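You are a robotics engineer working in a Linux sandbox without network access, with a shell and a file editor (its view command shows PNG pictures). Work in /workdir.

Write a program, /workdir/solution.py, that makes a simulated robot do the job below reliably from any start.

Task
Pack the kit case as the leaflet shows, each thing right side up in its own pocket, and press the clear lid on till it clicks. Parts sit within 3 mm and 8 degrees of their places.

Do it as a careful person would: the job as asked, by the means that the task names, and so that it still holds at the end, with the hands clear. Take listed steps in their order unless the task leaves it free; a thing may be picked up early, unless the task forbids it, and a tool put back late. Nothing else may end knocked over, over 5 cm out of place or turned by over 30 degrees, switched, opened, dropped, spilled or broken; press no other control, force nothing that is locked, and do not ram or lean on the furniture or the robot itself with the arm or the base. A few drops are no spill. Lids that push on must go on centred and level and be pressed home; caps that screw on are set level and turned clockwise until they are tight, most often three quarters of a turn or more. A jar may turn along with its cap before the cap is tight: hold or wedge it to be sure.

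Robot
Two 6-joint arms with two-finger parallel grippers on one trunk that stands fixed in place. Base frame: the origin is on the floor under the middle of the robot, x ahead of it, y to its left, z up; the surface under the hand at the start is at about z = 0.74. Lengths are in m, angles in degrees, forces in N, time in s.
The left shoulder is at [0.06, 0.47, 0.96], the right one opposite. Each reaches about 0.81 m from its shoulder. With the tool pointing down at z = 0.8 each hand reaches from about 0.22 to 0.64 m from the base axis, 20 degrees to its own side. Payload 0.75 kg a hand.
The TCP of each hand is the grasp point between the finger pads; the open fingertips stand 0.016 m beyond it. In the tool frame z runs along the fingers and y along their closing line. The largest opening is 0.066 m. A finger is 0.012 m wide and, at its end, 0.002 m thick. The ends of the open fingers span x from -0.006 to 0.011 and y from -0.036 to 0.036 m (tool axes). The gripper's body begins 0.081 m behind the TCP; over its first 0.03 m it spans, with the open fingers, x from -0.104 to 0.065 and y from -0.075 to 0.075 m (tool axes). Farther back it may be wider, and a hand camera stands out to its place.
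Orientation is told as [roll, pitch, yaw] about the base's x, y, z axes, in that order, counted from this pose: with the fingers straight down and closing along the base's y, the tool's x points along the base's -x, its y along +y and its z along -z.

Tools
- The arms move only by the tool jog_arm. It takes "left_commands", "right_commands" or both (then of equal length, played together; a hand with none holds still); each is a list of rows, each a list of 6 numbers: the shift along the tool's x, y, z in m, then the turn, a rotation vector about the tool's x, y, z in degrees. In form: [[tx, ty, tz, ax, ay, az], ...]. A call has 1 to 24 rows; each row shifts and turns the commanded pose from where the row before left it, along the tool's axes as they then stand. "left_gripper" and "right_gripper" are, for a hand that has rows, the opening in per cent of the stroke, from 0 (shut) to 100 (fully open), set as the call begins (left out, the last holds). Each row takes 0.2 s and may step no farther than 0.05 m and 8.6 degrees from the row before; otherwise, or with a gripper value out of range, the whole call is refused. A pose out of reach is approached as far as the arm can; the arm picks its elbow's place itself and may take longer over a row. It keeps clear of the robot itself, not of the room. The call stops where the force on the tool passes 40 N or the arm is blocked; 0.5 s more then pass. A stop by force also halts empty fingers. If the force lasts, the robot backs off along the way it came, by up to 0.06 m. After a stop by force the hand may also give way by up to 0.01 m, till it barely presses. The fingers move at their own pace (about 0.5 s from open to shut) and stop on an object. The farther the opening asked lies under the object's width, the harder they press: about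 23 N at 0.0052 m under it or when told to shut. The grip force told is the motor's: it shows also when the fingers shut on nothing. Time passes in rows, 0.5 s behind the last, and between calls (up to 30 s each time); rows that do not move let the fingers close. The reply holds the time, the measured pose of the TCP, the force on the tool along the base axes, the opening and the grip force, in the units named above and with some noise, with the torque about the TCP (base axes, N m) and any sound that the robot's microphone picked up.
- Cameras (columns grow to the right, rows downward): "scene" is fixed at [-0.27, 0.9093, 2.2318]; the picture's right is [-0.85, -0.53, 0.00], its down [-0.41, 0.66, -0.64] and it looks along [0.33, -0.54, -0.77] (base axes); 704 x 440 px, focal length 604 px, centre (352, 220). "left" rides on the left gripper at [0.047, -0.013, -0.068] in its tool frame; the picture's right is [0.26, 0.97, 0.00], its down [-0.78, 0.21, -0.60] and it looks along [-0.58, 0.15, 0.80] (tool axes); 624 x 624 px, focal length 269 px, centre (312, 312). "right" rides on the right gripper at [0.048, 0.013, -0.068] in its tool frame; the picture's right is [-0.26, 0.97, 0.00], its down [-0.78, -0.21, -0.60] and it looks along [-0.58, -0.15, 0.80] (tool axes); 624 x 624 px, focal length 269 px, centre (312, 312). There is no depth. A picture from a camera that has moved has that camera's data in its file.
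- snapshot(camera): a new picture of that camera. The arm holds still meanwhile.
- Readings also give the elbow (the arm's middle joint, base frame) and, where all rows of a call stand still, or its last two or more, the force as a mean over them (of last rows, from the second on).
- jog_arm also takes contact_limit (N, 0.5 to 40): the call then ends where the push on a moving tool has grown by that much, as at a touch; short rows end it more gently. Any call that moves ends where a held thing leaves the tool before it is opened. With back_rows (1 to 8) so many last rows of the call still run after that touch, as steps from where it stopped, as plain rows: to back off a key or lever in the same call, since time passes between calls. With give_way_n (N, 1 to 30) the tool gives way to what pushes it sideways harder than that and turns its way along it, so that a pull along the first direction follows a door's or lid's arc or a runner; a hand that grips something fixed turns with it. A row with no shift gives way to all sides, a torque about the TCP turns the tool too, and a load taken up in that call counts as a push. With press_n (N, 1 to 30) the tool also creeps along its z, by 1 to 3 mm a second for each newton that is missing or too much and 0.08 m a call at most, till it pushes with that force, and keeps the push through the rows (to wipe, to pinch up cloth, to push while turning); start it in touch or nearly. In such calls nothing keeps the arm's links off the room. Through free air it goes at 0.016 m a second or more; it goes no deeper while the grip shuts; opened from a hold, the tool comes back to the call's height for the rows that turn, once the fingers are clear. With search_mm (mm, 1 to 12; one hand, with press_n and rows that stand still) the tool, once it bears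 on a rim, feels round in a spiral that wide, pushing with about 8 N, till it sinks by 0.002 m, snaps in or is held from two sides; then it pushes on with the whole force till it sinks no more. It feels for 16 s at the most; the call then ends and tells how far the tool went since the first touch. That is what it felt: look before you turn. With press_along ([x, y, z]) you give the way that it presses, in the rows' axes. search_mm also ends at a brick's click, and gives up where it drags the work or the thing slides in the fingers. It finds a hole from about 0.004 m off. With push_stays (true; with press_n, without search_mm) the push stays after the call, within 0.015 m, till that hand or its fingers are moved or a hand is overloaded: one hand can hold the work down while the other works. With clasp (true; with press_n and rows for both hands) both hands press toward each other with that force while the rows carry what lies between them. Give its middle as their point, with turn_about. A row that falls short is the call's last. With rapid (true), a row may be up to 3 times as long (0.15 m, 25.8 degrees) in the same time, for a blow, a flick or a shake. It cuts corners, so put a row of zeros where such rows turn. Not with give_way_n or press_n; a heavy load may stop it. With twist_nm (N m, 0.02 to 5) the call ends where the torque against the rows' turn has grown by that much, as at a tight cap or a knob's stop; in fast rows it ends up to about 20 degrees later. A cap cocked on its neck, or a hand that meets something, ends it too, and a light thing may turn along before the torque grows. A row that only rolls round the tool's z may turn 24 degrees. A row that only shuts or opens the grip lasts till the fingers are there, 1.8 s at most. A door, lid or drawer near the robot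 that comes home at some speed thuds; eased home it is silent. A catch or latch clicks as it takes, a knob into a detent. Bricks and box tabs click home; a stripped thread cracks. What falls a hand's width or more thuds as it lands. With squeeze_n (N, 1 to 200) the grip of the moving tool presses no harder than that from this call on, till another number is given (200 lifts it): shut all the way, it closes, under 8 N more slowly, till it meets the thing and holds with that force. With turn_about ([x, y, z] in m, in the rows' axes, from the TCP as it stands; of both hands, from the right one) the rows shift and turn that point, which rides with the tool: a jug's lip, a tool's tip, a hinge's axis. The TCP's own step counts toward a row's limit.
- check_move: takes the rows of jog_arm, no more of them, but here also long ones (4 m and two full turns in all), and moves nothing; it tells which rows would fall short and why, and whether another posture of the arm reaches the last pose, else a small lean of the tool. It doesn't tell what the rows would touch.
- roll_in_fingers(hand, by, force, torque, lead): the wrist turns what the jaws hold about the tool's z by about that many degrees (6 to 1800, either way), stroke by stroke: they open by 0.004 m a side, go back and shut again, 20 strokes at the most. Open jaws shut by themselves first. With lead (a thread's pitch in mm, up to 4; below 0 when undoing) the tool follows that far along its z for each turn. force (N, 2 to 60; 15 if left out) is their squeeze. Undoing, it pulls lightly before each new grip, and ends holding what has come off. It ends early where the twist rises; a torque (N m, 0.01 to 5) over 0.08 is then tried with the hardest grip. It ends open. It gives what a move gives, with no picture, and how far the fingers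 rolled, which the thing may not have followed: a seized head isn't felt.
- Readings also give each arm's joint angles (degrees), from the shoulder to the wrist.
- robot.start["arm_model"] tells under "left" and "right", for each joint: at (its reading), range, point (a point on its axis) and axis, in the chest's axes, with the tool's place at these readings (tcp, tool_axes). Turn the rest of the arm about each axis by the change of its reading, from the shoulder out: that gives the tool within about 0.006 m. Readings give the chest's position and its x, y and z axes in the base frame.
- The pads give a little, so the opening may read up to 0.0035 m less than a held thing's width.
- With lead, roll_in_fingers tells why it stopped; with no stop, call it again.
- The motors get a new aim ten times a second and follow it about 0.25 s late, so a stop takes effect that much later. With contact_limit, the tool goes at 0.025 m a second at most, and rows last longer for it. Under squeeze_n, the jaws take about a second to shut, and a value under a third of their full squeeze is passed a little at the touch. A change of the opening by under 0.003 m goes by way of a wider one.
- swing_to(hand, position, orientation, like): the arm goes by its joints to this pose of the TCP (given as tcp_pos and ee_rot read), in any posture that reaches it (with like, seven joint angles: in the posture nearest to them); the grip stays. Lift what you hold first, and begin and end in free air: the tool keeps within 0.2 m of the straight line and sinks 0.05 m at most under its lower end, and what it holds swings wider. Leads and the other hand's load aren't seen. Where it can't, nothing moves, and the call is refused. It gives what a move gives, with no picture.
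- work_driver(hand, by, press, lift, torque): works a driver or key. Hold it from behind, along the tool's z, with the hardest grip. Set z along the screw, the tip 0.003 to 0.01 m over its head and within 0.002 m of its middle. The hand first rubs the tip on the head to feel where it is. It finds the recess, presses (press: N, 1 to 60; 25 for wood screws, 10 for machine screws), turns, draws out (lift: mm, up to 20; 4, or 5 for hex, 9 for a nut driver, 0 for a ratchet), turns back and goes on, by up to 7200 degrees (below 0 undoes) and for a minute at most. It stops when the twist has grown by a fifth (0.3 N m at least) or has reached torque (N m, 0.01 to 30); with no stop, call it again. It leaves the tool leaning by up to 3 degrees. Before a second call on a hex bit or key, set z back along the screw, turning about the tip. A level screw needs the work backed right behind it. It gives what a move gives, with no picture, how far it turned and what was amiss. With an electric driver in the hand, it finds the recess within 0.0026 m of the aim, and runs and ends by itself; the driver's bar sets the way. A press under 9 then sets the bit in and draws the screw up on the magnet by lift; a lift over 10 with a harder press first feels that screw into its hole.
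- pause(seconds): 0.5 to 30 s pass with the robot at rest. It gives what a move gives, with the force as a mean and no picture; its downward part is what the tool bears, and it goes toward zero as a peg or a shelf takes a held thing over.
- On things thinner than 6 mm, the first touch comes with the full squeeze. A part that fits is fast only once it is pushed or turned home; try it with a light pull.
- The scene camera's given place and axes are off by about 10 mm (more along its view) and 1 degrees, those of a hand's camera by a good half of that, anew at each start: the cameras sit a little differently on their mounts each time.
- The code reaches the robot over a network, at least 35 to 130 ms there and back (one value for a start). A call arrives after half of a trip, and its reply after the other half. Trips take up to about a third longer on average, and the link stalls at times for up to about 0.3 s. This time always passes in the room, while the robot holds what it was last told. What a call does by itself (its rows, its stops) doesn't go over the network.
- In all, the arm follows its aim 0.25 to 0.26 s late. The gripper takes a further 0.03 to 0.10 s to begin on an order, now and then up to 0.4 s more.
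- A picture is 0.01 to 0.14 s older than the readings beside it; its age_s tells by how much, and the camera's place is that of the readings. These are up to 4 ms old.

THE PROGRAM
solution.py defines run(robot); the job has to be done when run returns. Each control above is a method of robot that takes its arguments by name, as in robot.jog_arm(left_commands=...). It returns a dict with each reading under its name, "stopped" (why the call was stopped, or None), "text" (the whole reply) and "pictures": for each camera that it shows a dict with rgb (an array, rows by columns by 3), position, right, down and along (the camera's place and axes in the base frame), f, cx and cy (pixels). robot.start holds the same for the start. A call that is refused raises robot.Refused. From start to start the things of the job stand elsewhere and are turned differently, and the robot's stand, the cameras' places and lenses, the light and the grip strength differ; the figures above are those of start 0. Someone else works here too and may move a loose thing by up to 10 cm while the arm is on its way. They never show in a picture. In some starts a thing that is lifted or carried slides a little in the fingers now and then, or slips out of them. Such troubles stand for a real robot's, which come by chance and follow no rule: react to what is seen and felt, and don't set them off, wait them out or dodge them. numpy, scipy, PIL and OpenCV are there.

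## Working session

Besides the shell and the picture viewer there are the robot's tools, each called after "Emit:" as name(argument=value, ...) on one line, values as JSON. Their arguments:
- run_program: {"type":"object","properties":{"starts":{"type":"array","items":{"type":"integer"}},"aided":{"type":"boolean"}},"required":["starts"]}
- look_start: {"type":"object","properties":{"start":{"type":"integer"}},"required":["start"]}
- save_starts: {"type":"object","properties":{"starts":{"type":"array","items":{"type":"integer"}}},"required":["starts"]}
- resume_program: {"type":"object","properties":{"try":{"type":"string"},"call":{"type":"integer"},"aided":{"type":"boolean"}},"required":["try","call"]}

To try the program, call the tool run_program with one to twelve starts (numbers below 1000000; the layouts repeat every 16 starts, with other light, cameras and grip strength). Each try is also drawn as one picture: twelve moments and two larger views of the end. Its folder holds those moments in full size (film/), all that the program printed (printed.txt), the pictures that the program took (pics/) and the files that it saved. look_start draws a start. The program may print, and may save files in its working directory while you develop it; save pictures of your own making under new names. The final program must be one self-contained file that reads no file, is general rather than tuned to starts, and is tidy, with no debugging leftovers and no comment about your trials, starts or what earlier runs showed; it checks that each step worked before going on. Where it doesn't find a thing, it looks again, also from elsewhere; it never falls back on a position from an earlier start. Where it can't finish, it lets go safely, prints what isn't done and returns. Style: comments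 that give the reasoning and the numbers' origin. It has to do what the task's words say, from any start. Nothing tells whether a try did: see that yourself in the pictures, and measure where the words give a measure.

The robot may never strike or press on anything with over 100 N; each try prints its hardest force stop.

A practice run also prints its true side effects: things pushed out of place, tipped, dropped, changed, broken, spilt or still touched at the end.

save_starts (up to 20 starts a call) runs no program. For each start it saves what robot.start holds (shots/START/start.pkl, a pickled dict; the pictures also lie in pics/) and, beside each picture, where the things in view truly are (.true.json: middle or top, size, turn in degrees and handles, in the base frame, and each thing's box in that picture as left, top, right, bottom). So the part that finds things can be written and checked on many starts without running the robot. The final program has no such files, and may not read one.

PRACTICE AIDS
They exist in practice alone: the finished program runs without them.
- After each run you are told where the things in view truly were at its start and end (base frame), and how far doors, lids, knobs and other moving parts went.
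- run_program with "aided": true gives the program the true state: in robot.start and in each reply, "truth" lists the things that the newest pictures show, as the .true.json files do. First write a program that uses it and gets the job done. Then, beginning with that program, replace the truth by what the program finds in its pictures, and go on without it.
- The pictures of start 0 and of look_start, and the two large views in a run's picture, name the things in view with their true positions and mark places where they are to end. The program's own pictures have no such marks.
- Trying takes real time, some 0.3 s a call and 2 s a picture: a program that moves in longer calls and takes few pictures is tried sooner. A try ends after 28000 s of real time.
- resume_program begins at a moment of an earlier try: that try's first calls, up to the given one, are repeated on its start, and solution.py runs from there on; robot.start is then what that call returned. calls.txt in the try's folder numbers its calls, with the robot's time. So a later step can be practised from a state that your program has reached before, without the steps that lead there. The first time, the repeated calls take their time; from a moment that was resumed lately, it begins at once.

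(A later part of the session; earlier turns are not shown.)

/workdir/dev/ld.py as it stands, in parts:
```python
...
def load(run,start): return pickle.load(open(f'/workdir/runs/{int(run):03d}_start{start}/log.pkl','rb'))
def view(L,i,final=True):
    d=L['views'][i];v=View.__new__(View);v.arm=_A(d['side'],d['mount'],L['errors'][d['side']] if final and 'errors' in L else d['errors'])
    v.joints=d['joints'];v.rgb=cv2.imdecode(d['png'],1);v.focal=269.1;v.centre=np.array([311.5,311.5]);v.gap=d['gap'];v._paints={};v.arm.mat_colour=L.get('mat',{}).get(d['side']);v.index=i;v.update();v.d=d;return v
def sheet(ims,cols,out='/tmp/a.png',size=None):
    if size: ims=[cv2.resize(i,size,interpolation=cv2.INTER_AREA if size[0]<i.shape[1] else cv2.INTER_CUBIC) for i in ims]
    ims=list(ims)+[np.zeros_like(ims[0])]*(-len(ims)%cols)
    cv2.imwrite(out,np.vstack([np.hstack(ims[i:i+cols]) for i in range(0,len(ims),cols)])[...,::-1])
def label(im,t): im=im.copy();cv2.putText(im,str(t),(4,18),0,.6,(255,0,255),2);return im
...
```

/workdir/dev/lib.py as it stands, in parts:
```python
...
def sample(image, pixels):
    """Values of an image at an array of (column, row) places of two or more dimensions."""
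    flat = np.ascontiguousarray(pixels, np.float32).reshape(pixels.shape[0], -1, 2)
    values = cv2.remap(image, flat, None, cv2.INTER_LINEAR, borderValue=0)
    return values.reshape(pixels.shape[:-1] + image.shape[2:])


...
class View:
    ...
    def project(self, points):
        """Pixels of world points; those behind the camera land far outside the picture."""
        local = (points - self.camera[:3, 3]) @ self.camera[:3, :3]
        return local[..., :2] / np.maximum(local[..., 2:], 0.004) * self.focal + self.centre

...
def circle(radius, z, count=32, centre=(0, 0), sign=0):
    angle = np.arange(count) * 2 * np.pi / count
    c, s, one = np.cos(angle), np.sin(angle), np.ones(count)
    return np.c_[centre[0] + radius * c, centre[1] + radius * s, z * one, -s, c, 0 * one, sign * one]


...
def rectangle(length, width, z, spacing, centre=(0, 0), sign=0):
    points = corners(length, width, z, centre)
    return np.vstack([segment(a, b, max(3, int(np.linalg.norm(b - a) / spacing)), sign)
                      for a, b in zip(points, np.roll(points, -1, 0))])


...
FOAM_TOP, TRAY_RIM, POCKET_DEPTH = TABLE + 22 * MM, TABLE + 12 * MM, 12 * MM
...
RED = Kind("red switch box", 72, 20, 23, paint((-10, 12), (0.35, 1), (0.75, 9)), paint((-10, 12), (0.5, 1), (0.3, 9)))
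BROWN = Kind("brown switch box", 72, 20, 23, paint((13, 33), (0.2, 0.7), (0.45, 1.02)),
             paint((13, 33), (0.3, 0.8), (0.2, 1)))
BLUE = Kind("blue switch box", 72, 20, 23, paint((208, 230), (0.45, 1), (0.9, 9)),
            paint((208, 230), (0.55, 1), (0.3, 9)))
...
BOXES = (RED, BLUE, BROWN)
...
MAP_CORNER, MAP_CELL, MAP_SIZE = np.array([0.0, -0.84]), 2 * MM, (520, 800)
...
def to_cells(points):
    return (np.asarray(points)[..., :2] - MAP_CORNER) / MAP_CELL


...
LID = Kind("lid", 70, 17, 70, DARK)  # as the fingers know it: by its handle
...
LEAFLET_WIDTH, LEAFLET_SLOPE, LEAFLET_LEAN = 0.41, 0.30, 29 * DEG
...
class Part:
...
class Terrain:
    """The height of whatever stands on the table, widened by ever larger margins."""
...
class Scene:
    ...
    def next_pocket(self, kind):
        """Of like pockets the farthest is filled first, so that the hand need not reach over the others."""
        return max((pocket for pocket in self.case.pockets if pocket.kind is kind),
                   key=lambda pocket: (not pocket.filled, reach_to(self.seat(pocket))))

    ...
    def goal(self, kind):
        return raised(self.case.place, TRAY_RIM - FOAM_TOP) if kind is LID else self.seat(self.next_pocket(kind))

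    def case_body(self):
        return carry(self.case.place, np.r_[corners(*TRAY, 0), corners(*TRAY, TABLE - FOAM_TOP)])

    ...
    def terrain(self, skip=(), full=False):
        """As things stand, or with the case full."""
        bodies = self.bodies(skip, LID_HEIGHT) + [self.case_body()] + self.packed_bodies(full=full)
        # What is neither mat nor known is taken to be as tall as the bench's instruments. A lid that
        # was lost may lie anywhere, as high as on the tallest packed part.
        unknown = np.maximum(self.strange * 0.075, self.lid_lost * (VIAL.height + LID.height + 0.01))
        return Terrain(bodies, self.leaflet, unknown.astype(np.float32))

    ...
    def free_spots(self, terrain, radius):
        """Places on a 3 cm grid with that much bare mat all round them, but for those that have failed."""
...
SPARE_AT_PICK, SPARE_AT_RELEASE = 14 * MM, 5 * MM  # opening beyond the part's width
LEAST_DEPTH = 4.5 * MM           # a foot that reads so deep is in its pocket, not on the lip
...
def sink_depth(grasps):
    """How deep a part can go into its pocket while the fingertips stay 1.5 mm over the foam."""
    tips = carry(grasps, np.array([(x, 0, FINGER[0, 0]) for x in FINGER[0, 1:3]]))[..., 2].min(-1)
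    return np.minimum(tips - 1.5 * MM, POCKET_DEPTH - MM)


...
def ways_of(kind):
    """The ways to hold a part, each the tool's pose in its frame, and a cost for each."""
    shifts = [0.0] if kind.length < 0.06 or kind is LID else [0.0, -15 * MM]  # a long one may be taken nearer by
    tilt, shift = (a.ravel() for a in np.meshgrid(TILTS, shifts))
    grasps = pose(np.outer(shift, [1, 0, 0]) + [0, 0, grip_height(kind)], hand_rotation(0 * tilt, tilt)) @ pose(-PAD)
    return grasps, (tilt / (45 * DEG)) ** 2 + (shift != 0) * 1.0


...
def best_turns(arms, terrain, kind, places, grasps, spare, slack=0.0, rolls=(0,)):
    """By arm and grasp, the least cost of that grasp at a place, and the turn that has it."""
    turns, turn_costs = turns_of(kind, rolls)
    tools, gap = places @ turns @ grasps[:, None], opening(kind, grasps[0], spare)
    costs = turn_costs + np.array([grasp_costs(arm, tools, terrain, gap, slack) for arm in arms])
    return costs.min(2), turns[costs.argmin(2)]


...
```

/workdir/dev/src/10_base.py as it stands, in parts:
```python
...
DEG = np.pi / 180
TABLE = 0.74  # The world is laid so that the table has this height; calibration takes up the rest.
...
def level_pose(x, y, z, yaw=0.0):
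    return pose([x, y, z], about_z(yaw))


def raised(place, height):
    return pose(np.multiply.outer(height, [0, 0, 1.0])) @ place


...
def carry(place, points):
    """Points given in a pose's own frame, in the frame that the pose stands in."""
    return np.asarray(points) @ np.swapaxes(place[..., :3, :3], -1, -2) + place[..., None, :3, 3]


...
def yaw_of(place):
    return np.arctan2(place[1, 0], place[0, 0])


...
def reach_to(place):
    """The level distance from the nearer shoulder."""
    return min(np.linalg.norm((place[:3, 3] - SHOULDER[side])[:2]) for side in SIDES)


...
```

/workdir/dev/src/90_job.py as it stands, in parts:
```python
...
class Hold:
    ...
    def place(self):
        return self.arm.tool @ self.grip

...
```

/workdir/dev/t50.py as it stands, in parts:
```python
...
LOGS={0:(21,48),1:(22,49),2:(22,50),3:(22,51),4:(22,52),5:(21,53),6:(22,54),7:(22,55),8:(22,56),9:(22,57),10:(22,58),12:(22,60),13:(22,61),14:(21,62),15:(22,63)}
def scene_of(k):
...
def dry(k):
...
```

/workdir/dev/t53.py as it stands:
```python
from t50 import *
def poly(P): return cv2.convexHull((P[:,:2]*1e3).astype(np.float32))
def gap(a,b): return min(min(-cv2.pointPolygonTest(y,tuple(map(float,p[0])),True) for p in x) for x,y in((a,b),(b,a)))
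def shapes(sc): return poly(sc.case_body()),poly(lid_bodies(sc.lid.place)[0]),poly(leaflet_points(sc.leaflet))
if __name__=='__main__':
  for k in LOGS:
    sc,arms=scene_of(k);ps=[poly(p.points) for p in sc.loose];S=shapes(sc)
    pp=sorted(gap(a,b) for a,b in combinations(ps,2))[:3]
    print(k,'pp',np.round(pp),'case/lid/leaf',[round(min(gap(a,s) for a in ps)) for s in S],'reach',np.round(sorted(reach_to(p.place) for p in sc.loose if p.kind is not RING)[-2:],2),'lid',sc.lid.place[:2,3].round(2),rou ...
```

```bash
cd /workdir && ls shots | tr '\n' ' '; ls shots/0 shots/0/pics 2>/dev/null; python - <<'EOF'
import json,glob
f=glob.glob('/workdir/shots/0/**/*scene*.true.json',recursive=True)[0]
d=json.load(open(f))
print(type(d), d.keys() if isinstance(d,dict) else len(d))
for t in (d if isinstance(d,list) else d.get('things',[]))[:30]: print(json.dumps(t)[:260])
EOF
ls dev | tr '\n' ' '
```

```text
0 1 10 11 116 117 118 119 12 120 121 122 123 124 125 126 127 128 129 13 130 131 132 133 134 135 14 15 2 3 4 5 6 7 8 9 shots/0:
pics
start.pkl

shots/0/pics:
000_left.json
000_left.png
000_left.true.json
000_right.json
000_right.png
000_right.true.json
000_scene.json
000_scene.png
000_scene.true.json
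<class 'dict'> dict_keys(['time_s', 'things'])
{"name": "kit case", "centre": [0.418, -0.07, 0.751], "size": [0.268, 0.178, 0.022], "yaw": -90.0, "tilt": 0, "foot_top_z": [0.74, 0.762], "box": [286, 184, 379, 251]}
{"name": "red switch box", "centre": [0.285, -0.137, 0.751], "size": [0.072, 0.02, 0.023], "yaw": 79.0, "tilt": 0, "foot_top_z": [0.74, 0.763], "box": [371, 216, 391, 236]}
{"name": "brown switch box", "centre": [0.3, -0.511, 0.751], "size": [0.072, 0.02, 0.023], "yaw": 139.0, "tilt": 0, "foot_top_z": [0.74, 0.763], "box": [424, 143, 438, 162]}
{"name": "blue switch box", "centre": [0.258, -0.433, 0.751], "size": [0.072, 0.02, 0.023], "yaw": -18.0, "tilt": 0, "foot_top_z": [0.74, 0.763], "box": [422, 162, 441, 180]}
{"name": "white controller pack", "centre": [0.253, -0.218, 0.751], "size": [0.026, 0.04, 0.023], "yaw": 99.0, "tilt": 0, "foot_top_z": [0.74, 0.763], "box": [395, 206, 409, 219]}
{"name": "white controller pack", "centre": [0.248, -0.316, 0.751], "size": [0.026, 0.04, 0.023], "yaw": 14.0, "tilt": 0, "foot_top_z": [0.74, 0.763], "box": [412, 187, 423, 201]}
{"name": "purple ball", "centre": [0.453, 0.298, 0.757], "size": [0.034, 0.034, 0.034], "yaw": 108.0, "tilt": 0, "foot_top_z": [0.74, 0.774], "box": [247, 296, 259, 308]}
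{"name": "black ball seat", "centre": [0.568, 0.12, 0.751], "size": [0.044, 0.044, 0.022], "yaw": -10.0, "tilt": 0, "foot_top_z": [0.74, 0.762], "box": [251, 236, 267, 251]}
{"name": "cable tin", "centre": [0.559, -0.037, 0.752], "size": [0.05, 0.05, 0.024], "yaw": 7.0, "tilt": 0, "foot_top_z": [0.74, 0.764], "box": [283, 203, 299, 219]}
{"name": "tenting leg", "centre": [0.356, -0.234, 0.757], "size": [0.016, 0.016, 0.034], "yaw": -35.0, "tilt": 0, "foot_top_z": [0.74, 0.774], "box": [374, 191, 379, 201]}
{"name": "tenting leg", "centre": [0.264, 0.192, 0.757], "size": [0.016, 0.016, 0.034], "yaw": 30.0, "tilt": 0, "foot_top_z": [0.74, 0.774]}
{"name": "tenting leg", "centre": [0.377, 0.355, 0.757], "size": [0.016, 0.016, 0.034], "yaw": 27.0, "tilt": 0, "foot_top_z": [0.74, 0.774], "box": [259, 324, 266, 334]}
{"name": "tenting leg", "centre": [0.324, 0.31, 0.757], "size": [0.016, 0.016, 0.034], "yaw": -21.0, "tilt": 0, "foot_top_z": [0.74, 0.774], "box": [284, 320, 291, 331]}
{"name": "brass knob", "centre": [0.579, 0.031, 0.751], "size": [0.022, 0.022, 0.022], "yaw": 140.0, "tilt": 0, "foot_top_z": [0.74, 0.762], "box": [270, 218, 277, 228]}
{"name": "brass knob", "centre": [0.398, 0.262, 0.751], "size": [0.022, 0.022, 0.022], "yaw": -60.0, "tilt": 0, "foot_top_z": [0.74, 0.762], "box": [272, 297, 280, 307]}
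{"name": "screw vial", "centre": [0.463, 0.148, 0.76], "size": [0.019, 0.019, 0.04], "yaw": 14.0, "tilt": 0, "foot_top_z": [0.74, 0.78], "box": [277, 256, 285, 269]}
all18.sh arm.py cal0.py cfg.py data e10.py e11.py e12.py e13.py e2.py e3.py e4.py e5.py e6.py e7.py e8.py e9.py ed.py final.sh final_031.py ins.py kin.py lay.py ld.py lib.py mk.sh plot.py rec.py sheet.py solution_022.py src src_v1 src_v2 src_v3 src_v4 src_v5 src_v6 sum.py t1.py t10.py t11.py t12.py t13.py t14.py t15.py t16.py t17.py t18.py t19.py t2.py t20.py t21.py t22.py t23.py t24.py t25.py t26.py t27.py t28.py t29.py t3.py t30.py t31.py t32.py t33.py t34.py t35.py t36.py t37.py t38.py t39.py t4.py t40.py t41.py t42.py t43.py t44.py t45.py t45b.py t46.py t47.py t48.py t49.py t5.py t50.py t51.py t52.py t53.py t6.py t7.py t8.py t9.py unused.py 
```

View /workdir/start0/pics/000_scene.png

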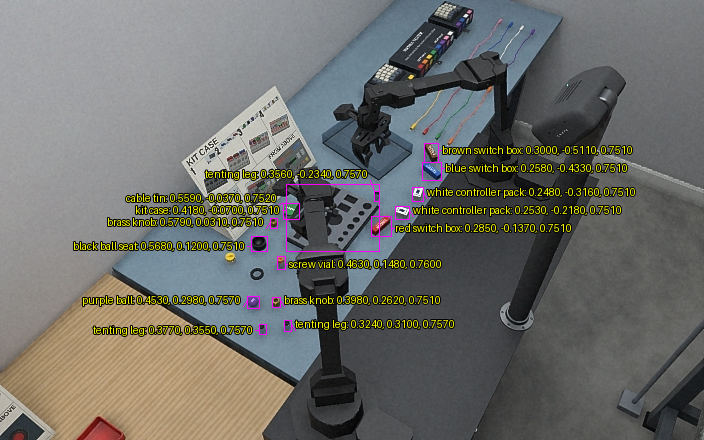

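```bash
cd /workdir/dev && cat ld.py | head -60; cat > t54.py <<'EOF'
from t50 import *
out=[]
for k in (0,5,9):
    L=load(*LOGS[k]);sc,_=scene_of(k)
    back,top=LEAFLET_SLOPE*np.sin(LEAFLET_LEAN),LEAFLET_SLOPE*np.cos(LEAFLET_LEAN)
    u,v=np.meshgrid(np.linspace(.215,-.215,1000),np.linspace(1.03,-.02,730))
    P=carry(sc.leaflet,np.c_[v.ravel()*back,u.ravel(),v.ravel()*top]).reshape(730,1000,3)
    best=[]
    for i in range(0,len(L['views'])):
        V=view(L,i);px=V.project(P[365:700:30,500:1000:30]);ok=sample(V.open,px)>0
        if ok.mean()>.9: best.append((cv2.contourArea(cv2.convexHull(px.reshape(-1,2).astype(np.float32))),i))
    if best:
        a,i=max(best);V=view(L,i);out.append((a,sample(V.rgb,V.project(P))));print(k,a,i)
from PIL import Image
Image.fromarray(max(out,key=lambda e:e[0])[1]).save('/tmp/a.png')
EOF
python t54.py
```

```text
import sys;sys.path.insert(0,'/workdir/dev')
from lib import *
import lib;lib.note=lambda *a:None
def wrapped(a,p=2*np.pi): return (a+p/2)%p-p/2
import lib,pickle,glob,time
np.set_printoptions(precision=2,suppress=True,linewidth=200)
class _A(Arm):
    def __init__(s,side,mount,errors): s.side,s.read_mount,s.errors=side,mount,errors
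def load(run,start): return pickle.load(open(f'/workdir/runs/{int(run):03d}_start{start}/log.pkl','rb'))
def view(L,i,final=True):
    d=L['views'][i];v=View.__new__(View);v.arm=_A(d['side'],d['mount'],L['errors'][d['side']] if final and 'errors' in L else d['errors'])
    v.joints=d['joints'];v.rgb=cv2.imdecode(d['png'],1);v.focal=269.1;v.centre=np.array([311.5,311.5]);v.gap=d['gap'];v._paints={};v.arm.mat_colour=L.get('mat',{}).get(d['side']);v.index=i;v.update();v.d=d;return v
def sheet(ims,cols,out='/tmp/a.png',size=None):
    if size: ims=[cv2.resize(i,size,interpolation=cv2.INTER_AREA if size[0]<i.shape[1] else cv2.INTER_CUBIC) for i in ims]
    ims=list(ims)+[np.zeros_like(ims[0])]*(-len(ims)%cols)
    cv2.imwrite(out,np.vstack([np.hstack(ims[i:i+cols]) for i in range(0,len(ims),cols)])[...,::-1])
def label(im,t): im=im.copy();cv2.putText(im,str(t),(4,18),0,.6,(255,0,255),2);return im
def masked(v,m=None):
    im=v.rgb.copy();c,_=cv2.findContours(v.open if m is None else m,cv2.RETR_LIST,cv2.CHAIN_APPROX_NONE);cv2.drawContours(im,c,-1,(0,255,0),1);return im
def old(run,tags,L):
    out=[]
    for l in pickle.load(open(f'/workdir/runs/{run:03d}_start0/log.pkl','rb')):
        if l['tag'] in tags:
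            m=[d['mount'] for d in L['views'] if d['side']==l['h']][0]
            out.append(View(_A(l['h'],m,L['errors'][l['h']]),l['pic'],l['rd'][l['h']+'_finger_gap']))
    return out
KINDS={'red switch box':RED,'brown switch box':BROWN,'blue switch box':BLUE,'white controller pack':PACK,'purple ball':BALL,'black ball seat':SEAT,'cable tin':TIN,'tenting leg':LEG,'brass knob':KNOB,'screw vial':VIAL,'lube pot':LUBE}
import json
def truth(s,L=None):
    T=[]
    for k in (s%16,(s-116)%16+116):
      for f in sorted(glob.glob(f'/workdir/shots/{k}/pics/*.true.json')):
        d=json.load(open(f));T+=(d if isinstance(d,list) else d.get('things',d))
    if L: T+=L['truth'] or []
    if L and 'scene' in L: T+=L['scene'].get('truth') or []
    U=[]
    for t in T:
        if not any(u['name']==t['name'] and np.abs(np.subtract(u['centre'],t['centre'])).max()<.006 for u in U):U.append(t)
    return U
def true_parts(s,L):
    T=truth(s,L);c=[t for t in T if t['name']=='kit case'][0]
    W=L['case']@inverse(level_pose(*c['centre'][:2],FOAM_TOP,c['yaw']*DEG))
    return [(KINDS[t['name']],W@level_pose(*t['centre'][:2],TABLE,t['yaw']*DEG+(np.pi/2 if 'pack' in t['name'] else 0))) for t in T if t['name'] in KINDS]
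def crop(v,P,kind,size=130,draw=True,span=1.1,im=None):
    c=carry(P,[[0,0,kind.height/2]])[0];u=v.project(c);r=max(kind.length,kind.height*1.2)*span/np.linalg.norm(c-v.camera[:3,3])*269*.75
    k=size/2/r;M=np.array([[k,0,size/2-k*u[0]],[0,k,size/2-k*u[1]]]);o=cv2.warpAffine(v.rgb if im is None else im,M,(size,size),flags=cv2.INTER_CUBIC)
    if draw:
        for p in v.project(carry(P,part_outline(kind,(inverse(P)@v.camera)[:3,3])[:,:3]))@M[:,:2].T+M[:,2]:
            x,y=p.round().astype(int)
            if 0<=x<size and 0<=y<size:o[y,x]=(255,0,255)
    return o
def visible(v,P,kind,far=.3):
    X=carry(P,body_points(kind));return sample(v.open,v.project(X)[None]).all() and np.linalg.norm(P[:2,3]-v.camera[:2,3])<far
KN={k.name:k for k in vars(lib).values() if isinstance(k,Kind)}
def subject(v):
    st=v.d['state']
    if 'hold' in st: return KN[st['hold'][0]],v.tool@st['hold'][1]
    if 'part' in st: return KN[st['part'][0]],st['part'][1]
def runs_of(L,tag):
    out=[];prev=None
0 19702.897676102235 6
5 12847.79214525409 12
9 23448.08857976779 2
```

View /tmp/a.png

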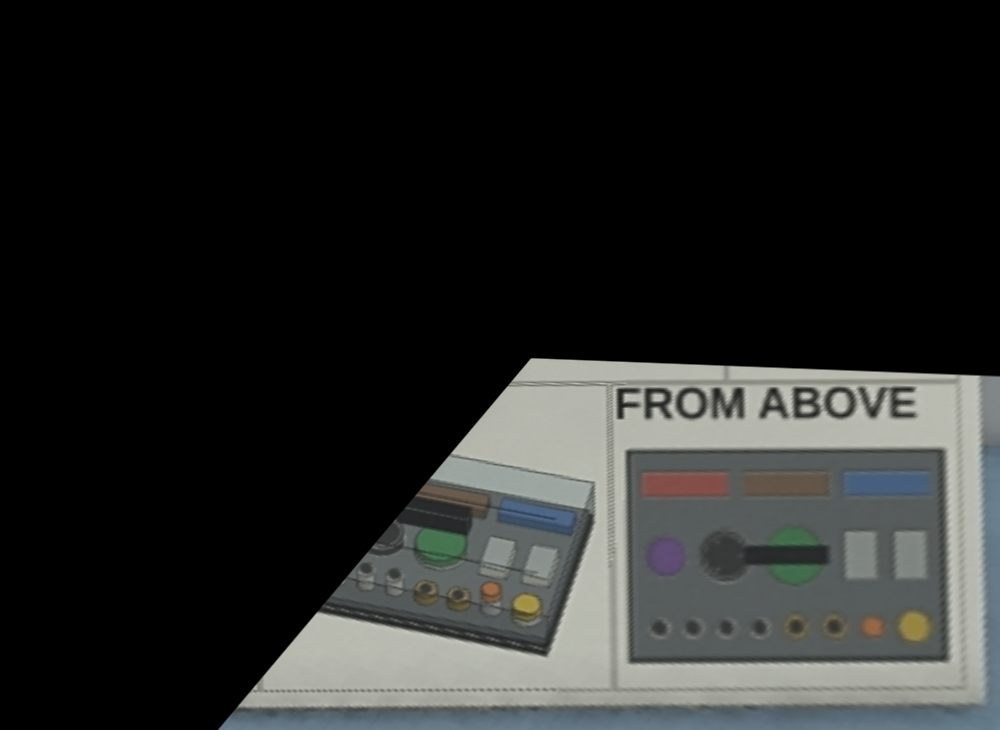

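```bash
cd /workdir/dev && cat > t54.py <<'EOF'
from t50 import *
out=[]
for k in LOGS:
    L=load(*LOGS[k]);sc,_=scene_of(k)
    back,top=LEAFLET_SLOPE*np.sin(LEAFLET_LEAN),LEAFLET_SLOPE*np.cos(LEAFLET_LEAN)
    u,v=np.meshgrid(np.linspace(-.04,-.21,240),np.linspace(.45,.05,165))
    P=carry(sc.leaflet,np.c_[v.ravel()*back,u.ravel(),v.ravel()*top]).reshape(165,240,3)
    best=[]
    for i in range(0,min(45,len(L['views']))):
        V=view(L,i);px=V.project(P[::10,::10]);ok=sample(V.open,px)>0
        best.append((round(ok.mean(),1),cv2.contourArea(cv2.convexHull(px.reshape(-1,2).astype(np.float32))),i))
    _,a,i=max(best);V=view(L,i);out.append(label(sample(V.rgb,V.project(P)),k))
sheet(out,5)
EOF
python t54.py
```

```text
(no output)
```

View /tmp/a.png

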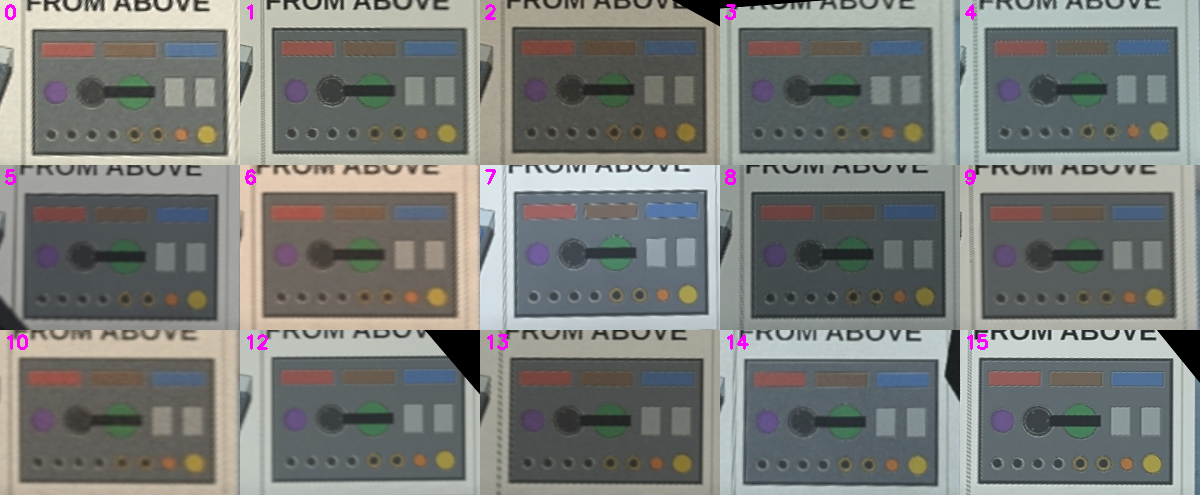

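```bash
cd /workdir/dev && cat > t55.py <<'EOF'
import t50
from t53 import *
base=t50.scene_of
POOL={}
for k in LOGS:
    sc,_=base(k)
    for p in sc.loose: POOL.setdefault('box' if not p.kind.round else 'rnd',[]).append(p.place[:2,3])
def synth(seed):
    r=np.random.default_rng(seed);k=list(LOGS)[seed%15];sc,arms=base(k)
    kinds=[p.kind for p in sc.loose];sc.loose=[];S=shapes(sc);ps=[]
    room=cv2.distanceTransform((sc.bare&~sc.strange).astype(np.uint8),cv2.DIST_L2,5)*MAP_CELL
    for kind in kinds:
        pool=POOL['box' if not kind.round else 'rnd']
        while 1:
            xy=pool[r.integers(len(pool))]+r.normal(0,.025,2);p=Part(kind,level_pose(*xy,TABLE,r.uniform(0,6.3)));q=poly(p.points)
            c,rw=to_cells(xy).astype(int)
            if reach_to(p.place)>.735 or xy[0]<.23 or room[rw,c]<kind.length/2+.01: continue
            if all(gap(q,s)>g for s,g in zip(S,(15,20,30))) and all(gap(q,o)>19 for o in ps): break
        ps.append(q);sc.loose.append(p)
    return sc,arms
t50.scene_of=synth
if __name__=='__main__':
    for s in range(int(sys.argv[1]),int(sys.argv[2])): dry(s)
EOF
export OMP_NUM_THREADS=1 OPENBLAS_NUM_THREADS=1
(timeout 560 python t55.py 0 60 > /tmp/s1.txt 2>&1 &) ; timeout 560 python t55.py 60 120 > /tmp/s2.txt 2>&1; sleep 5; cat /tmp/s1.txt /tmp/s2.txt | wc -l; cat /tmp/s1.txt /tmp/s2.txt | grep -v "lid:[lr][-0-9]*/[0-9]* t" | cut -c1-400; cat /tmp/s1.txt /tmp/s2.txt | grep -c NOWAY
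```

```text
120
0
```

```bash
cat /tmp/s1.txt /tmp/s2.txt | tr ' ' '\n' | grep -E "/[0-9]+" | awk -F'/' '{c=$2+0; if (c>=15) print}' | sort | uniq -c | sort -k1nr | head -40; cat /tmp/s1.txt /tmp/s2.txt | tr ' ' '\n' | grep -c '!'; cat /tmp/s1.txt /tmp/s2.txt | awk '{print gsub(/>/,"")}' | sort -n | uniq -c; cat /tmp/s1.txt /tmp/s2.txt | awk '{print $NF}' | tr -d t | sort -n | tail -3
```

```text
      1 BLU:r35/15
      1 BRO:r15/17
      1 pac:r-10/16
      1 pac:r-15/15
      1 pac:r0/19
      1 pac:r15/15
1
      4 0
     29 1
     28 2
     18 3
     16 4
      8 5
      2 6
      4 7
      2 8
      5 9
      1 10
      3 11
10
12
13
```

```bash
cd /workdir/dev && python t53.py | cut -c1-200 && cat > t56.py <<'EOF'
import t50
from t53 import *
from t55 import base,POOL
def synth(seed):
    r=np.random.default_rng(seed+1000);k=list(LOGS)[seed%15];sc,arms=base(k)
    kinds=[p.kind for p in sc.loose];sc.loose=[];ps=[]
    room=cv2.distanceTransform((sc.bare&~sc.strange).astype(np.uint8),cv2.DIST_L2,5)*MAP_CELL
    c0,l0,f0=sc.case.place,sc.lid.place,sc.leaflet
    for n in range(10000):
        sc.case.place=level_pose(r.uniform(.39,.54),r.uniform(-.22,.08),FOAM_TOP,(-90+r.uniform(-14,14))*DEG)
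        sc.lid.place=level_pose(r.uniform(.49,.64),r.uniform(-.52,-.29),TABLE,r.uniform(0,np.pi))
        S=shapes(sc)
        if min(gap(a,b) for a,b in combinations(S,2))>20 and not sc.strange[tuple(to_cells(carry(sc.lid.place,rectangle(.3,.21,0,.01)[:,:3])).astype(int).T[::-1])].any():break
    print('case',sc.case.place[:2,3].round(2),round(yaw_of(sc.case.place)/DEG),'lid',sc.lid.place[:2,3].round(2),round(yaw_of(sc.lid.place)/DEG),end=' ')
    for kind in kinds:
        pool=POOL['box' if not kind.round else 'rnd']
        while 1:
            xy=pool[r.integers(len(pool))]+r.normal(0,.025,2);p=Part(kind,level_pose(*xy,TABLE,r.uniform(0,6.3)));q=poly(p.points)
            c,rw=to_cells(xy).astype(int)
            if reach_to(p.place)>.735 or xy[0]<.23 or room[rw,c]<kind.length/2+.01: continue
            if all(gap(q,s)>g for s,g in zip(S,(15,20,30))) and all(gap(q,o)>19 for o in ps): break
        ps.append(q);sc.loose.append(p)
    return sc,arms
t50.scene_of=synth
if __name__=='__main__':
    for s in range(int(sys.argv[1]),int(sys.argv[2])): dry(s)
EOF
export OMP_NUM_THREADS=1 OPENBLAS_NUM_THREADS=1
(timeout 540 python t56.py 0 45 > /tmp/s1.txt 2>&1 &) ; timeout 540 python t56.py 45 90 > /tmp/s2.txt 2>&1; sleep 10; cat /tmp/s1.txt /tmp/s2.txt | wc -l; cat /tmp/s1.txt /tmp/s2.txt | grep -v "lid:[lr][-0-9]*/[0-9]* t" | cut -c1-400; cat /tmp/s1.txt /tmp/s2.txt | grep -c NOWAY
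```

```text
0 pp [29. 31. 35.] case/lid/leaf [22, 50, 45] reach [0.66 0.68] lid [ 0.51 -0.42] 169 case [ 0.42 -0.07] leaf [ 0.63 -0.05] -2 117 105 92
1 pp [34. 35. 41.] case/lid/leaf [22, 103, 45] reach [0.55 0.64] lid [ 0.62 -0.31] 171 case [0.41 0.03] leaf [0.63 0.07] 2 119 98 89
2 pp [20. 25. 43.] case/lid/leaf [33, 24, 109] reach [0.62 0.64] lid [ 0.58 -0.38] 90 case [ 0.48 -0.06] leaf [ 0.71 -0.11] 8 86 94 67
3 pp [21. 25. 31.] case/lid/leaf [39, 36, 35] reach [0.7  0.73] lid [ 0.62 -0.37] 92 case [ 0.49 -0.12] leaf [ 0.75 -0.02] 0 119 29 44
4 pp [32. 36. 37.] case/lid/leaf [56, 45, 60] reach [0.64 0.7 ] lid [ 0.62 -0.45] 152 case [ 0.46 -0.08] leaf [ 0.64 -0.08] 2 30 131 72
5 pp [19. 27. 29.] case/lid/leaf [42, 34, 84] reach [0.66 0.69] lid [ 0.6  -0.49] 95 case [ 0.51 -0.2 ] leaf [ 0.69 -0.1 ] -6 21 66 51
6 pp [29. 31. 32.] case/lid/leaf [34, 31, 83] reach [0.67 0.71] lid [ 0.61 -0.43] 96 case [ 0.47 -0.07] leaf [ 0.7  -0.04] 0 134 101 45
7 pp [30. 36. 40.] case/lid/leaf [31, 29, 41] reach [0.61 0.61] lid [ 0.57 -0.46] 88 case [ 0.42 -0.07] leaf [ 0.67 -0.01] 0 111 164 111
8 pp [31. 34. 37.] case/lid/leaf [20, 38, 30] reach [0.7 0.7] lid [ 0.59 -0.36] 171 case [ 0.48 -0.04] leaf [ 0.66 -0.01] -2 84 83 69
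9 pp [27. 29. 39.] case/lid/leaf [41, 55, 59] reach [0.62 0.65] lid [ 0.6  -0.37] 101 case [0.41 0.04] leaf [0.64 0.04] 6 109 149 56
10 pp [24. 25. 33.] case/lid/leaf [40, 20, 50] reach [0.57 0.65] lid [ 0.53 -0.41] 90 case [ 0.41 -0.12] leaf [ 0.66 -0.07] 0 162 24 41
12 pp [28. 40. 46.] case/lid/leaf [21, 73, 45] reach [0.64 0.7 ] lid [ 0.57 -0.41] 2 case [ 0.42 -0.11] leaf [ 0.66 -0.05] -4 144 82 66
13 pp [30. 39. 46.] case/lid/leaf [15, 41, 43] reach [0.68 0.73] lid [ 0.58 -0.48] 0 case [ 0.47 -0.11] leaf [0.7  0.01] -4 124 139 194
14 pp [23. 32. 37.] case/lid/leaf [31, 29, 50] reach [0.71 0.73] lid [ 0.55 -0.36] 96 case [ 0.47 -0.02] leaf [ 0.7  -0.03] -6 130 62 54
15 pp [31. 32. 33.] case/lid/leaf [24, 28, 52] reach [0.61 0.64] lid [ 0.56 -0.43] 113 case [ 0.41 -0.1 ] leaf [ 0.64 -0.03] 0 132 73 64
40
case [0.5  0.07] -77 lid [ 0.52 -0.34] 127 19  RED:r-15/5> RED:l0/1 BRO:r-5/6> BRO:l20/3 BLU:l40/8 tin:l10/1 sea:l0/0 bal:l-15/2 pac:r-25/4 pac:r-20/5 pot:l25/3 via:l15/2 kno:l10/1 kno:l5/1 leg:l0/0 leg:l5/1 leg:l0/1 leg:r20/5> leg:l0/1 no lid is in reach t5
case [0.52 0.02] -85 lid [ 0.52 -0.33] 76 24  RED:r0/7> RED:l20/3 BRO:r0/15> BRO:l40/11 BLU:r-10/0> BLU:r-10/0> BLU:r-10/0> BLU:r-10/0> BLU:r-10/0> BLU:r-10/0> BLU:r-10/0> BLU:r-10/0> BLU:r-10/0> BLU:r-10/0> BLU:r-10/0> BLU:r-10/0> BLU:r-10/0> BLU:r-10/0> BLU:r-10/0> BLU:r-10/0> BLU:r-10/0> BLU:r-10/0> BLU:r-10/0> BLU:r-10/0> BLU:r-10/0> BLU:r-10/0> BLU:r-10/0> BLU:r-10/0> BLU:r-10/0> BLU:r-10/0> 
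case [0.52 0.02] -77 lid [ 0.6  -0.42] 120 48  RED:r15/5> RED:l15/2 BRO:r0/10> BRO:l30/6 BLU:r-10/0> BLU:r-10/0> BLU:r-10/0> BLU:r-10/0> BLU:r-10/0> BLU:r-10/0> BLU:r-10/0> BLU:r-10/0> BLU:r-10/0> BLU:r-10/0> BLU:r-10/0> BLU:r-10/0> BLU:r-10/0> BLU:r-10/0> BLU:r-10/0> BLU:r-10/0> BLU:r-10/0> BLU:r-10/0> BLU:r-10/0> BLU:r-10/0> BLU:r-10/0> BLU:r-10/0> BLU:r-10/0> BLU:r-10/0> BLU:r-10/0> BLU:r-10/0>
case [ 0.48 -0.01] -78 lid [ 0.51 -0.34] 175 53  RED:r-10/1> RED:r0/0> RED:r0/0> RED:r0/0> RED:r0/0> RED:r0/0> RED:r0/0> RED:r0/0> RED:r0/0> RED:r0/0> RED:r0/0> RED:r0/0> RED:r0/0> RED:r0/0> RED:r0/0> RED:r0/0> RED:r0/0> RED:r0/0> RED:r0/0> RED:r0/0> RED:r0/0> RED:r0/0> RED:r0/0> RED:r0/0> RED:r0/0> RED:r0/0> RED:r0/0> RED:r0/0> RED:r0/0> RED:r0/0> RED:r0/0> RED:r0/0> RED:r0/0> RED:r0/0> RED:r0/0>
0
```

```bash
cd /workdir/dev && wc -l /tmp/s1.txt /tmp/s2.txt; cat > t57.py <<'EOF'
from t56 import *
for k in LOGS:
    sc,arms=base(k);print(k,sc.case.place[:2,3].round(3),round(yaw_of(sc.case.place)/DEG),end=' | ')
print()
for s in (19,24,48,53):
    sc,arms=synth(s);S=shapes(sc);print('leaf',sc.leaflet[:2,3].round(2),round(yaw_of(sc.leaflet)/DEG),'gap',round(gap(S[0],S[2])))
    for kind in BOXES+(LID,):
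        grasps,wc=ways_of(kind);T=sc.terrain([sc.lid] if kind is LID else [],full=kind is LID)
        E=Terrain([sc.case_body()],None,np.zeros(MAP_SIZE[::-1],np.float32))
        F=Terrain([sc.case_body()],sc.leaflet,np.zeros(MAP_SIZE[::-1],np.float32))
        short=(POCKET_DEPTH-sink_depth(grasps))*(kind is not LID)
        for t in (T,F,E):
            c,_=best_turns(arms,t,kind,raised(sc.goal(kind),short)[:,None],grasps,SPARE_AT_RELEASE,0)
            c[:,short>POCKET_DEPTH-LEAST_DEPTH]=np.inf
            print('  ',kind.name[:4],c.min(1).round(1),end='')
        print()
EOF
python t57.py
```

```text
   25 /tmp/s1.txt
   15 /tmp/s2.txt
   40 total
0 [ 0.42 -0.07] -89 | 1 [0.41 0.03] -90 | 2 [ 0.48 -0.07] -174 | 3 [ 0.49 -0.12] 1 | 4 [ 0.46 -0.07] -9 | 5 [ 0.51 -0.2 ] 179 | 6 [ 0.47 -0.07] -83 | 7 [ 0.41 -0.07] 4 | 8 [ 0.48 -0.04] -87 | 9 [0.41 0.04] -97 | 10 [ 0.41 -0.12] -90 | 12 [ 0.42 -0.11] -90 | 13 [ 0.47 -0.11] -89 | 14 [ 0.47 -0.02] -90 | 15 [ 0.41 -0.1 ] -92 | 
case [0.5  0.07] -77 lid [ 0.52 -0.34] 127 leaf [ 0.64 -0.08] 2 gap 22
   red  [0.3 inf]   red  [0.3 inf]   red  [0.3 inf]
   blue [1.4 inf]   blue [1.4 inf]   blue [1.4 inf]
   brow [0.5 inf]   brow [0.5 inf]   brow [0.5 inf]
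   lid [0.3 inf]   lid [0.3 inf]   lid [0.3 inf]
case [0.52 0.02] -85 lid [ 0.52 -0.33] 76 leaf [0.64 0.04] 6 gap 23
   red  [0.8 inf]   red  [0.8 inf]   red  [0.8 inf]
   blue [inf inf]   blue [inf inf]   blue [inf inf]
   brow [2.3 inf]   brow [2.3 inf]   brow [2.1 inf]
   lid [0.7 1.8]   lid [0.7 1.8]   lid [0.7 1.8]
case [0.52 0.02] -77 lid [ 0.6  -0.42] 120 leaf [ 0.75 -0.02] 0 gap 105
   red  [0.5 inf]   red  [0.5 inf]   red  [0.5 inf]
   blue [inf inf]   blue [inf inf]   blue [inf inf]
   brow [ 1. inf]   brow [ 1. inf]   brow [ 1. inf]
   lid [0.5 inf]   lid [0.5 inf]   lid [0.5 inf]
case [ 0.48 -0.01] -78 lid [ 0.51 -0.34] 175 leaf [ 0.66 -0.01] -2 gap 63
   red  [0.4 inf]   red  [0.4 inf]   red  [0.4 inf]
   blue [inf 2.1]   blue [inf 2.1]   blue [inf 2.1]
   brow [0.8 inf]   brow [0.8 inf]   brow [0.8 inf]
   lid [0.4 0.9]   lid [0.4 0.9]   lid [0.4 0.9]
```

```bash
cd /workdir/dev && cat > t58.py <<'EOF'
from t50 import *
sc,arms=scene_of(0)
for a in arms:a.errors=np.zeros(18)
sc.loose=[];sc.lid=None;sc.leaflet=None;sc.strange[:]=False
def worst(x,y,yaw):
    sc.case.place=level_pose(x,y,FOAM_TOP,yaw*DEG);bad=''
    for p in sc.case.pockets:p.filled=False
    while 1:
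        kind=sc.next_kind;grasps,wc=ways_of(kind);T=sc.terrain()
        short=(POCKET_DEPTH-sink_depth(grasps))*(kind is not LID)
        c,_=best_turns(arms,T,kind,raised(sc.goal(kind),short)[:,None],grasps,SPARE_AT_RELEASE,0)
        c[:,short>POCKET_DEPTH-LEAST_DEPTH]=np.inf
        if kind is LID: return bad+('L' if not np.isfinite(c[1].min()) else '')
        if not np.isfinite(c.min()): bad+={RED:'R',BROWN:'N',BLUE:'B'}.get(kind,kind.name.split()[-1][0])
        sc.next_pocket(kind).filled=True
ys=(-.2,-.12,-.08,-.04,0,.04)
for base in map(int,sys.argv[1:]):
  for d in (-9,0,9):
    print('yaw',base+d,ys)
    for x in (.40,.47,.49,.52): print('  ',x,' '.join('%-5s'%(worst(x,y,base+d) or '.') for y in ys),flush=True)
EOF
export OMP_NUM_THREADS=1 OPENBLAS_NUM_THREADS=1
(timeout 560 python t58.py -90 90 > /tmp/s1.txt 2>&1 &) ; timeout 560 python t58.py 0 180 > /tmp/s2.txt 2>&1; sleep 15; paste /tmp/s1.txt /tmp/s2.txt | expand -t 52; python - <<'EOF'
import json
print([ (t['centre'],t['yaw']) for t in json.load(open('/workdir/shots/11/pics/000_scene.true.json'))['things'] if t['name']=='kit case'])
EOF
```

```text
yaw -99 (-0.2, -0.12, -0.08, -0.04, 0, 0.04)        yaw -9 (-0.2, -0.12, -0.08, -0.04, 0, 0.04)
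   0.4 .     .     .     .     .     .                 0.4 .     .     .     .     .     .    
   0.47 .     .     .     .     .     .                0.47 .     .     .     .     .     p    
   0.49 .     .     .     .     .     .                0.49 .     .     .     .     p     pL   
   0.52 .     .     .     R     R     RN               0.52 .     .     B     p     p     ppL  
yaw -90 (-0.2, -0.12, -0.08, -0.04, 0, 0.04)        yaw 0 (-0.2, -0.12, -0.08, -0.04, 0, 0.04)
   0.4 .     .     .     .     .     .                 0.4 .     .     .     .     .     .    
   0.47 .     .     .     .     .     .                0.47 .     .     .     .     p     .    
   0.49 .     .     .     .     .     .                0.49 .     .     .     p     p     p    
   0.52 .     .     R     .     N     .                0.52 .     p     p     pp    pp    pp   
yaw -81 (-0.2, -0.12, -0.08, -0.04, 0, 0.04)        yaw 9 (-0.2, -0.12, -0.08, -0.04, 0, 0.04)
   0.4 .     .     .     .     .     .                 0.4 .     .     .     .     .     .    
   0.47 .     .     .     .     .     .                0.47 .     .     p     p     .     .    
   0.49 .     .     .     .     .     .                0.49 .     p     p     p     p     .    
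   0.52 .     .     N     NB    B     BL               0.52 p     p     pp    Bpp   p     p    
yaw 81 (-0.2, -0.12, -0.08, -0.04, 0, 0.04)         yaw 171 (-0.2, -0.12, -0.08, -0.04, 0, 0.04)
   0.4 .     .     .     .     .     .                 0.4 .     .     .     .     .     .    
   0.47 .     .     .     .     .     .                0.47 .     .     .     .     .     .    
   0.49 .     .     .     .     .     .                0.49 .     .     .     .     .     L    
   0.52 .     .     .     .     .     .                0.52 .     .     .     .     .     RL   
yaw 90 (-0.2, -0.12, -0.08, -0.04, 0, 0.04)         yaw 180 (-0.2, -0.12, -0.08, -0.04, 0, 0.04)
   0.4 .     .     .     .     .     .                 0.4 .     .     .     .     .     .    
   0.47 .     .     .     .     .     .                0.47 .     .     .     .     .     .    
   0.49 .     .     .     .     .     .                0.49 .     .     .     .     .     .    
   0.52 .     .     .     .     .     .                0.52 .     .     .     .     .     .    
yaw 99 (-0.2, -0.12, -0.08, -0.04, 0, 0.04)         yaw 189 (-0.2, -0.12, -0.08, -0.04, 0, 0.04)
   0.4 .     .     .     .     .     .                 0.4 .     .     .     .     .     .    
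   0.47 .     .     .     .     .     .                0.47 .     .     .     .     .     .    
   0.49 .     .     .     .     .     .                0.49 .     .     .     .     .     .    
   0.52 .     .     .     .     .     L                0.52 .     .     .     .     .     .    
[([0.402, -0.098, 0.751], 175.0)]
```

```bash
cd /workdir/dev && cat > t59.py <<'EOF'
from t56 import *
def draw(sc,pts=(),name=''):
    T=sc.terrain();im=np.dstack([sc.bare*90+40]*3).astype(np.uint8);im[T.heights>TABLE+.001]=(200,120,60);im[sc.strange]=(120,0,0)
    for p in pts: cv2.circle(im,tuple(to_cells(p).astype(int)),2,(0,255,0),-1)
    return label(np.ascontiguousarray(im[120:720,50:450].transpose(1,0,2)[::-1,::-1]),name)
if __name__=='__main__':
  ims=[]
  for s in map(int,sys.argv[1:]):
    sc,arms=synth(s);p=[p for p in sc.loose if p.kind is RED][0];T=sc.terrain([p])
    ims.append(draw(sc,sc.free_spots(T,.051),s))
  sheet(ims,2)
EOF
python t59.py 53 19
```

```text
case [ 0.48 -0.01] -78 lid [ 0.51 -0.34] 175 case [0.5  0.07] -77 lid [ 0.52 -0.34] 127 
```

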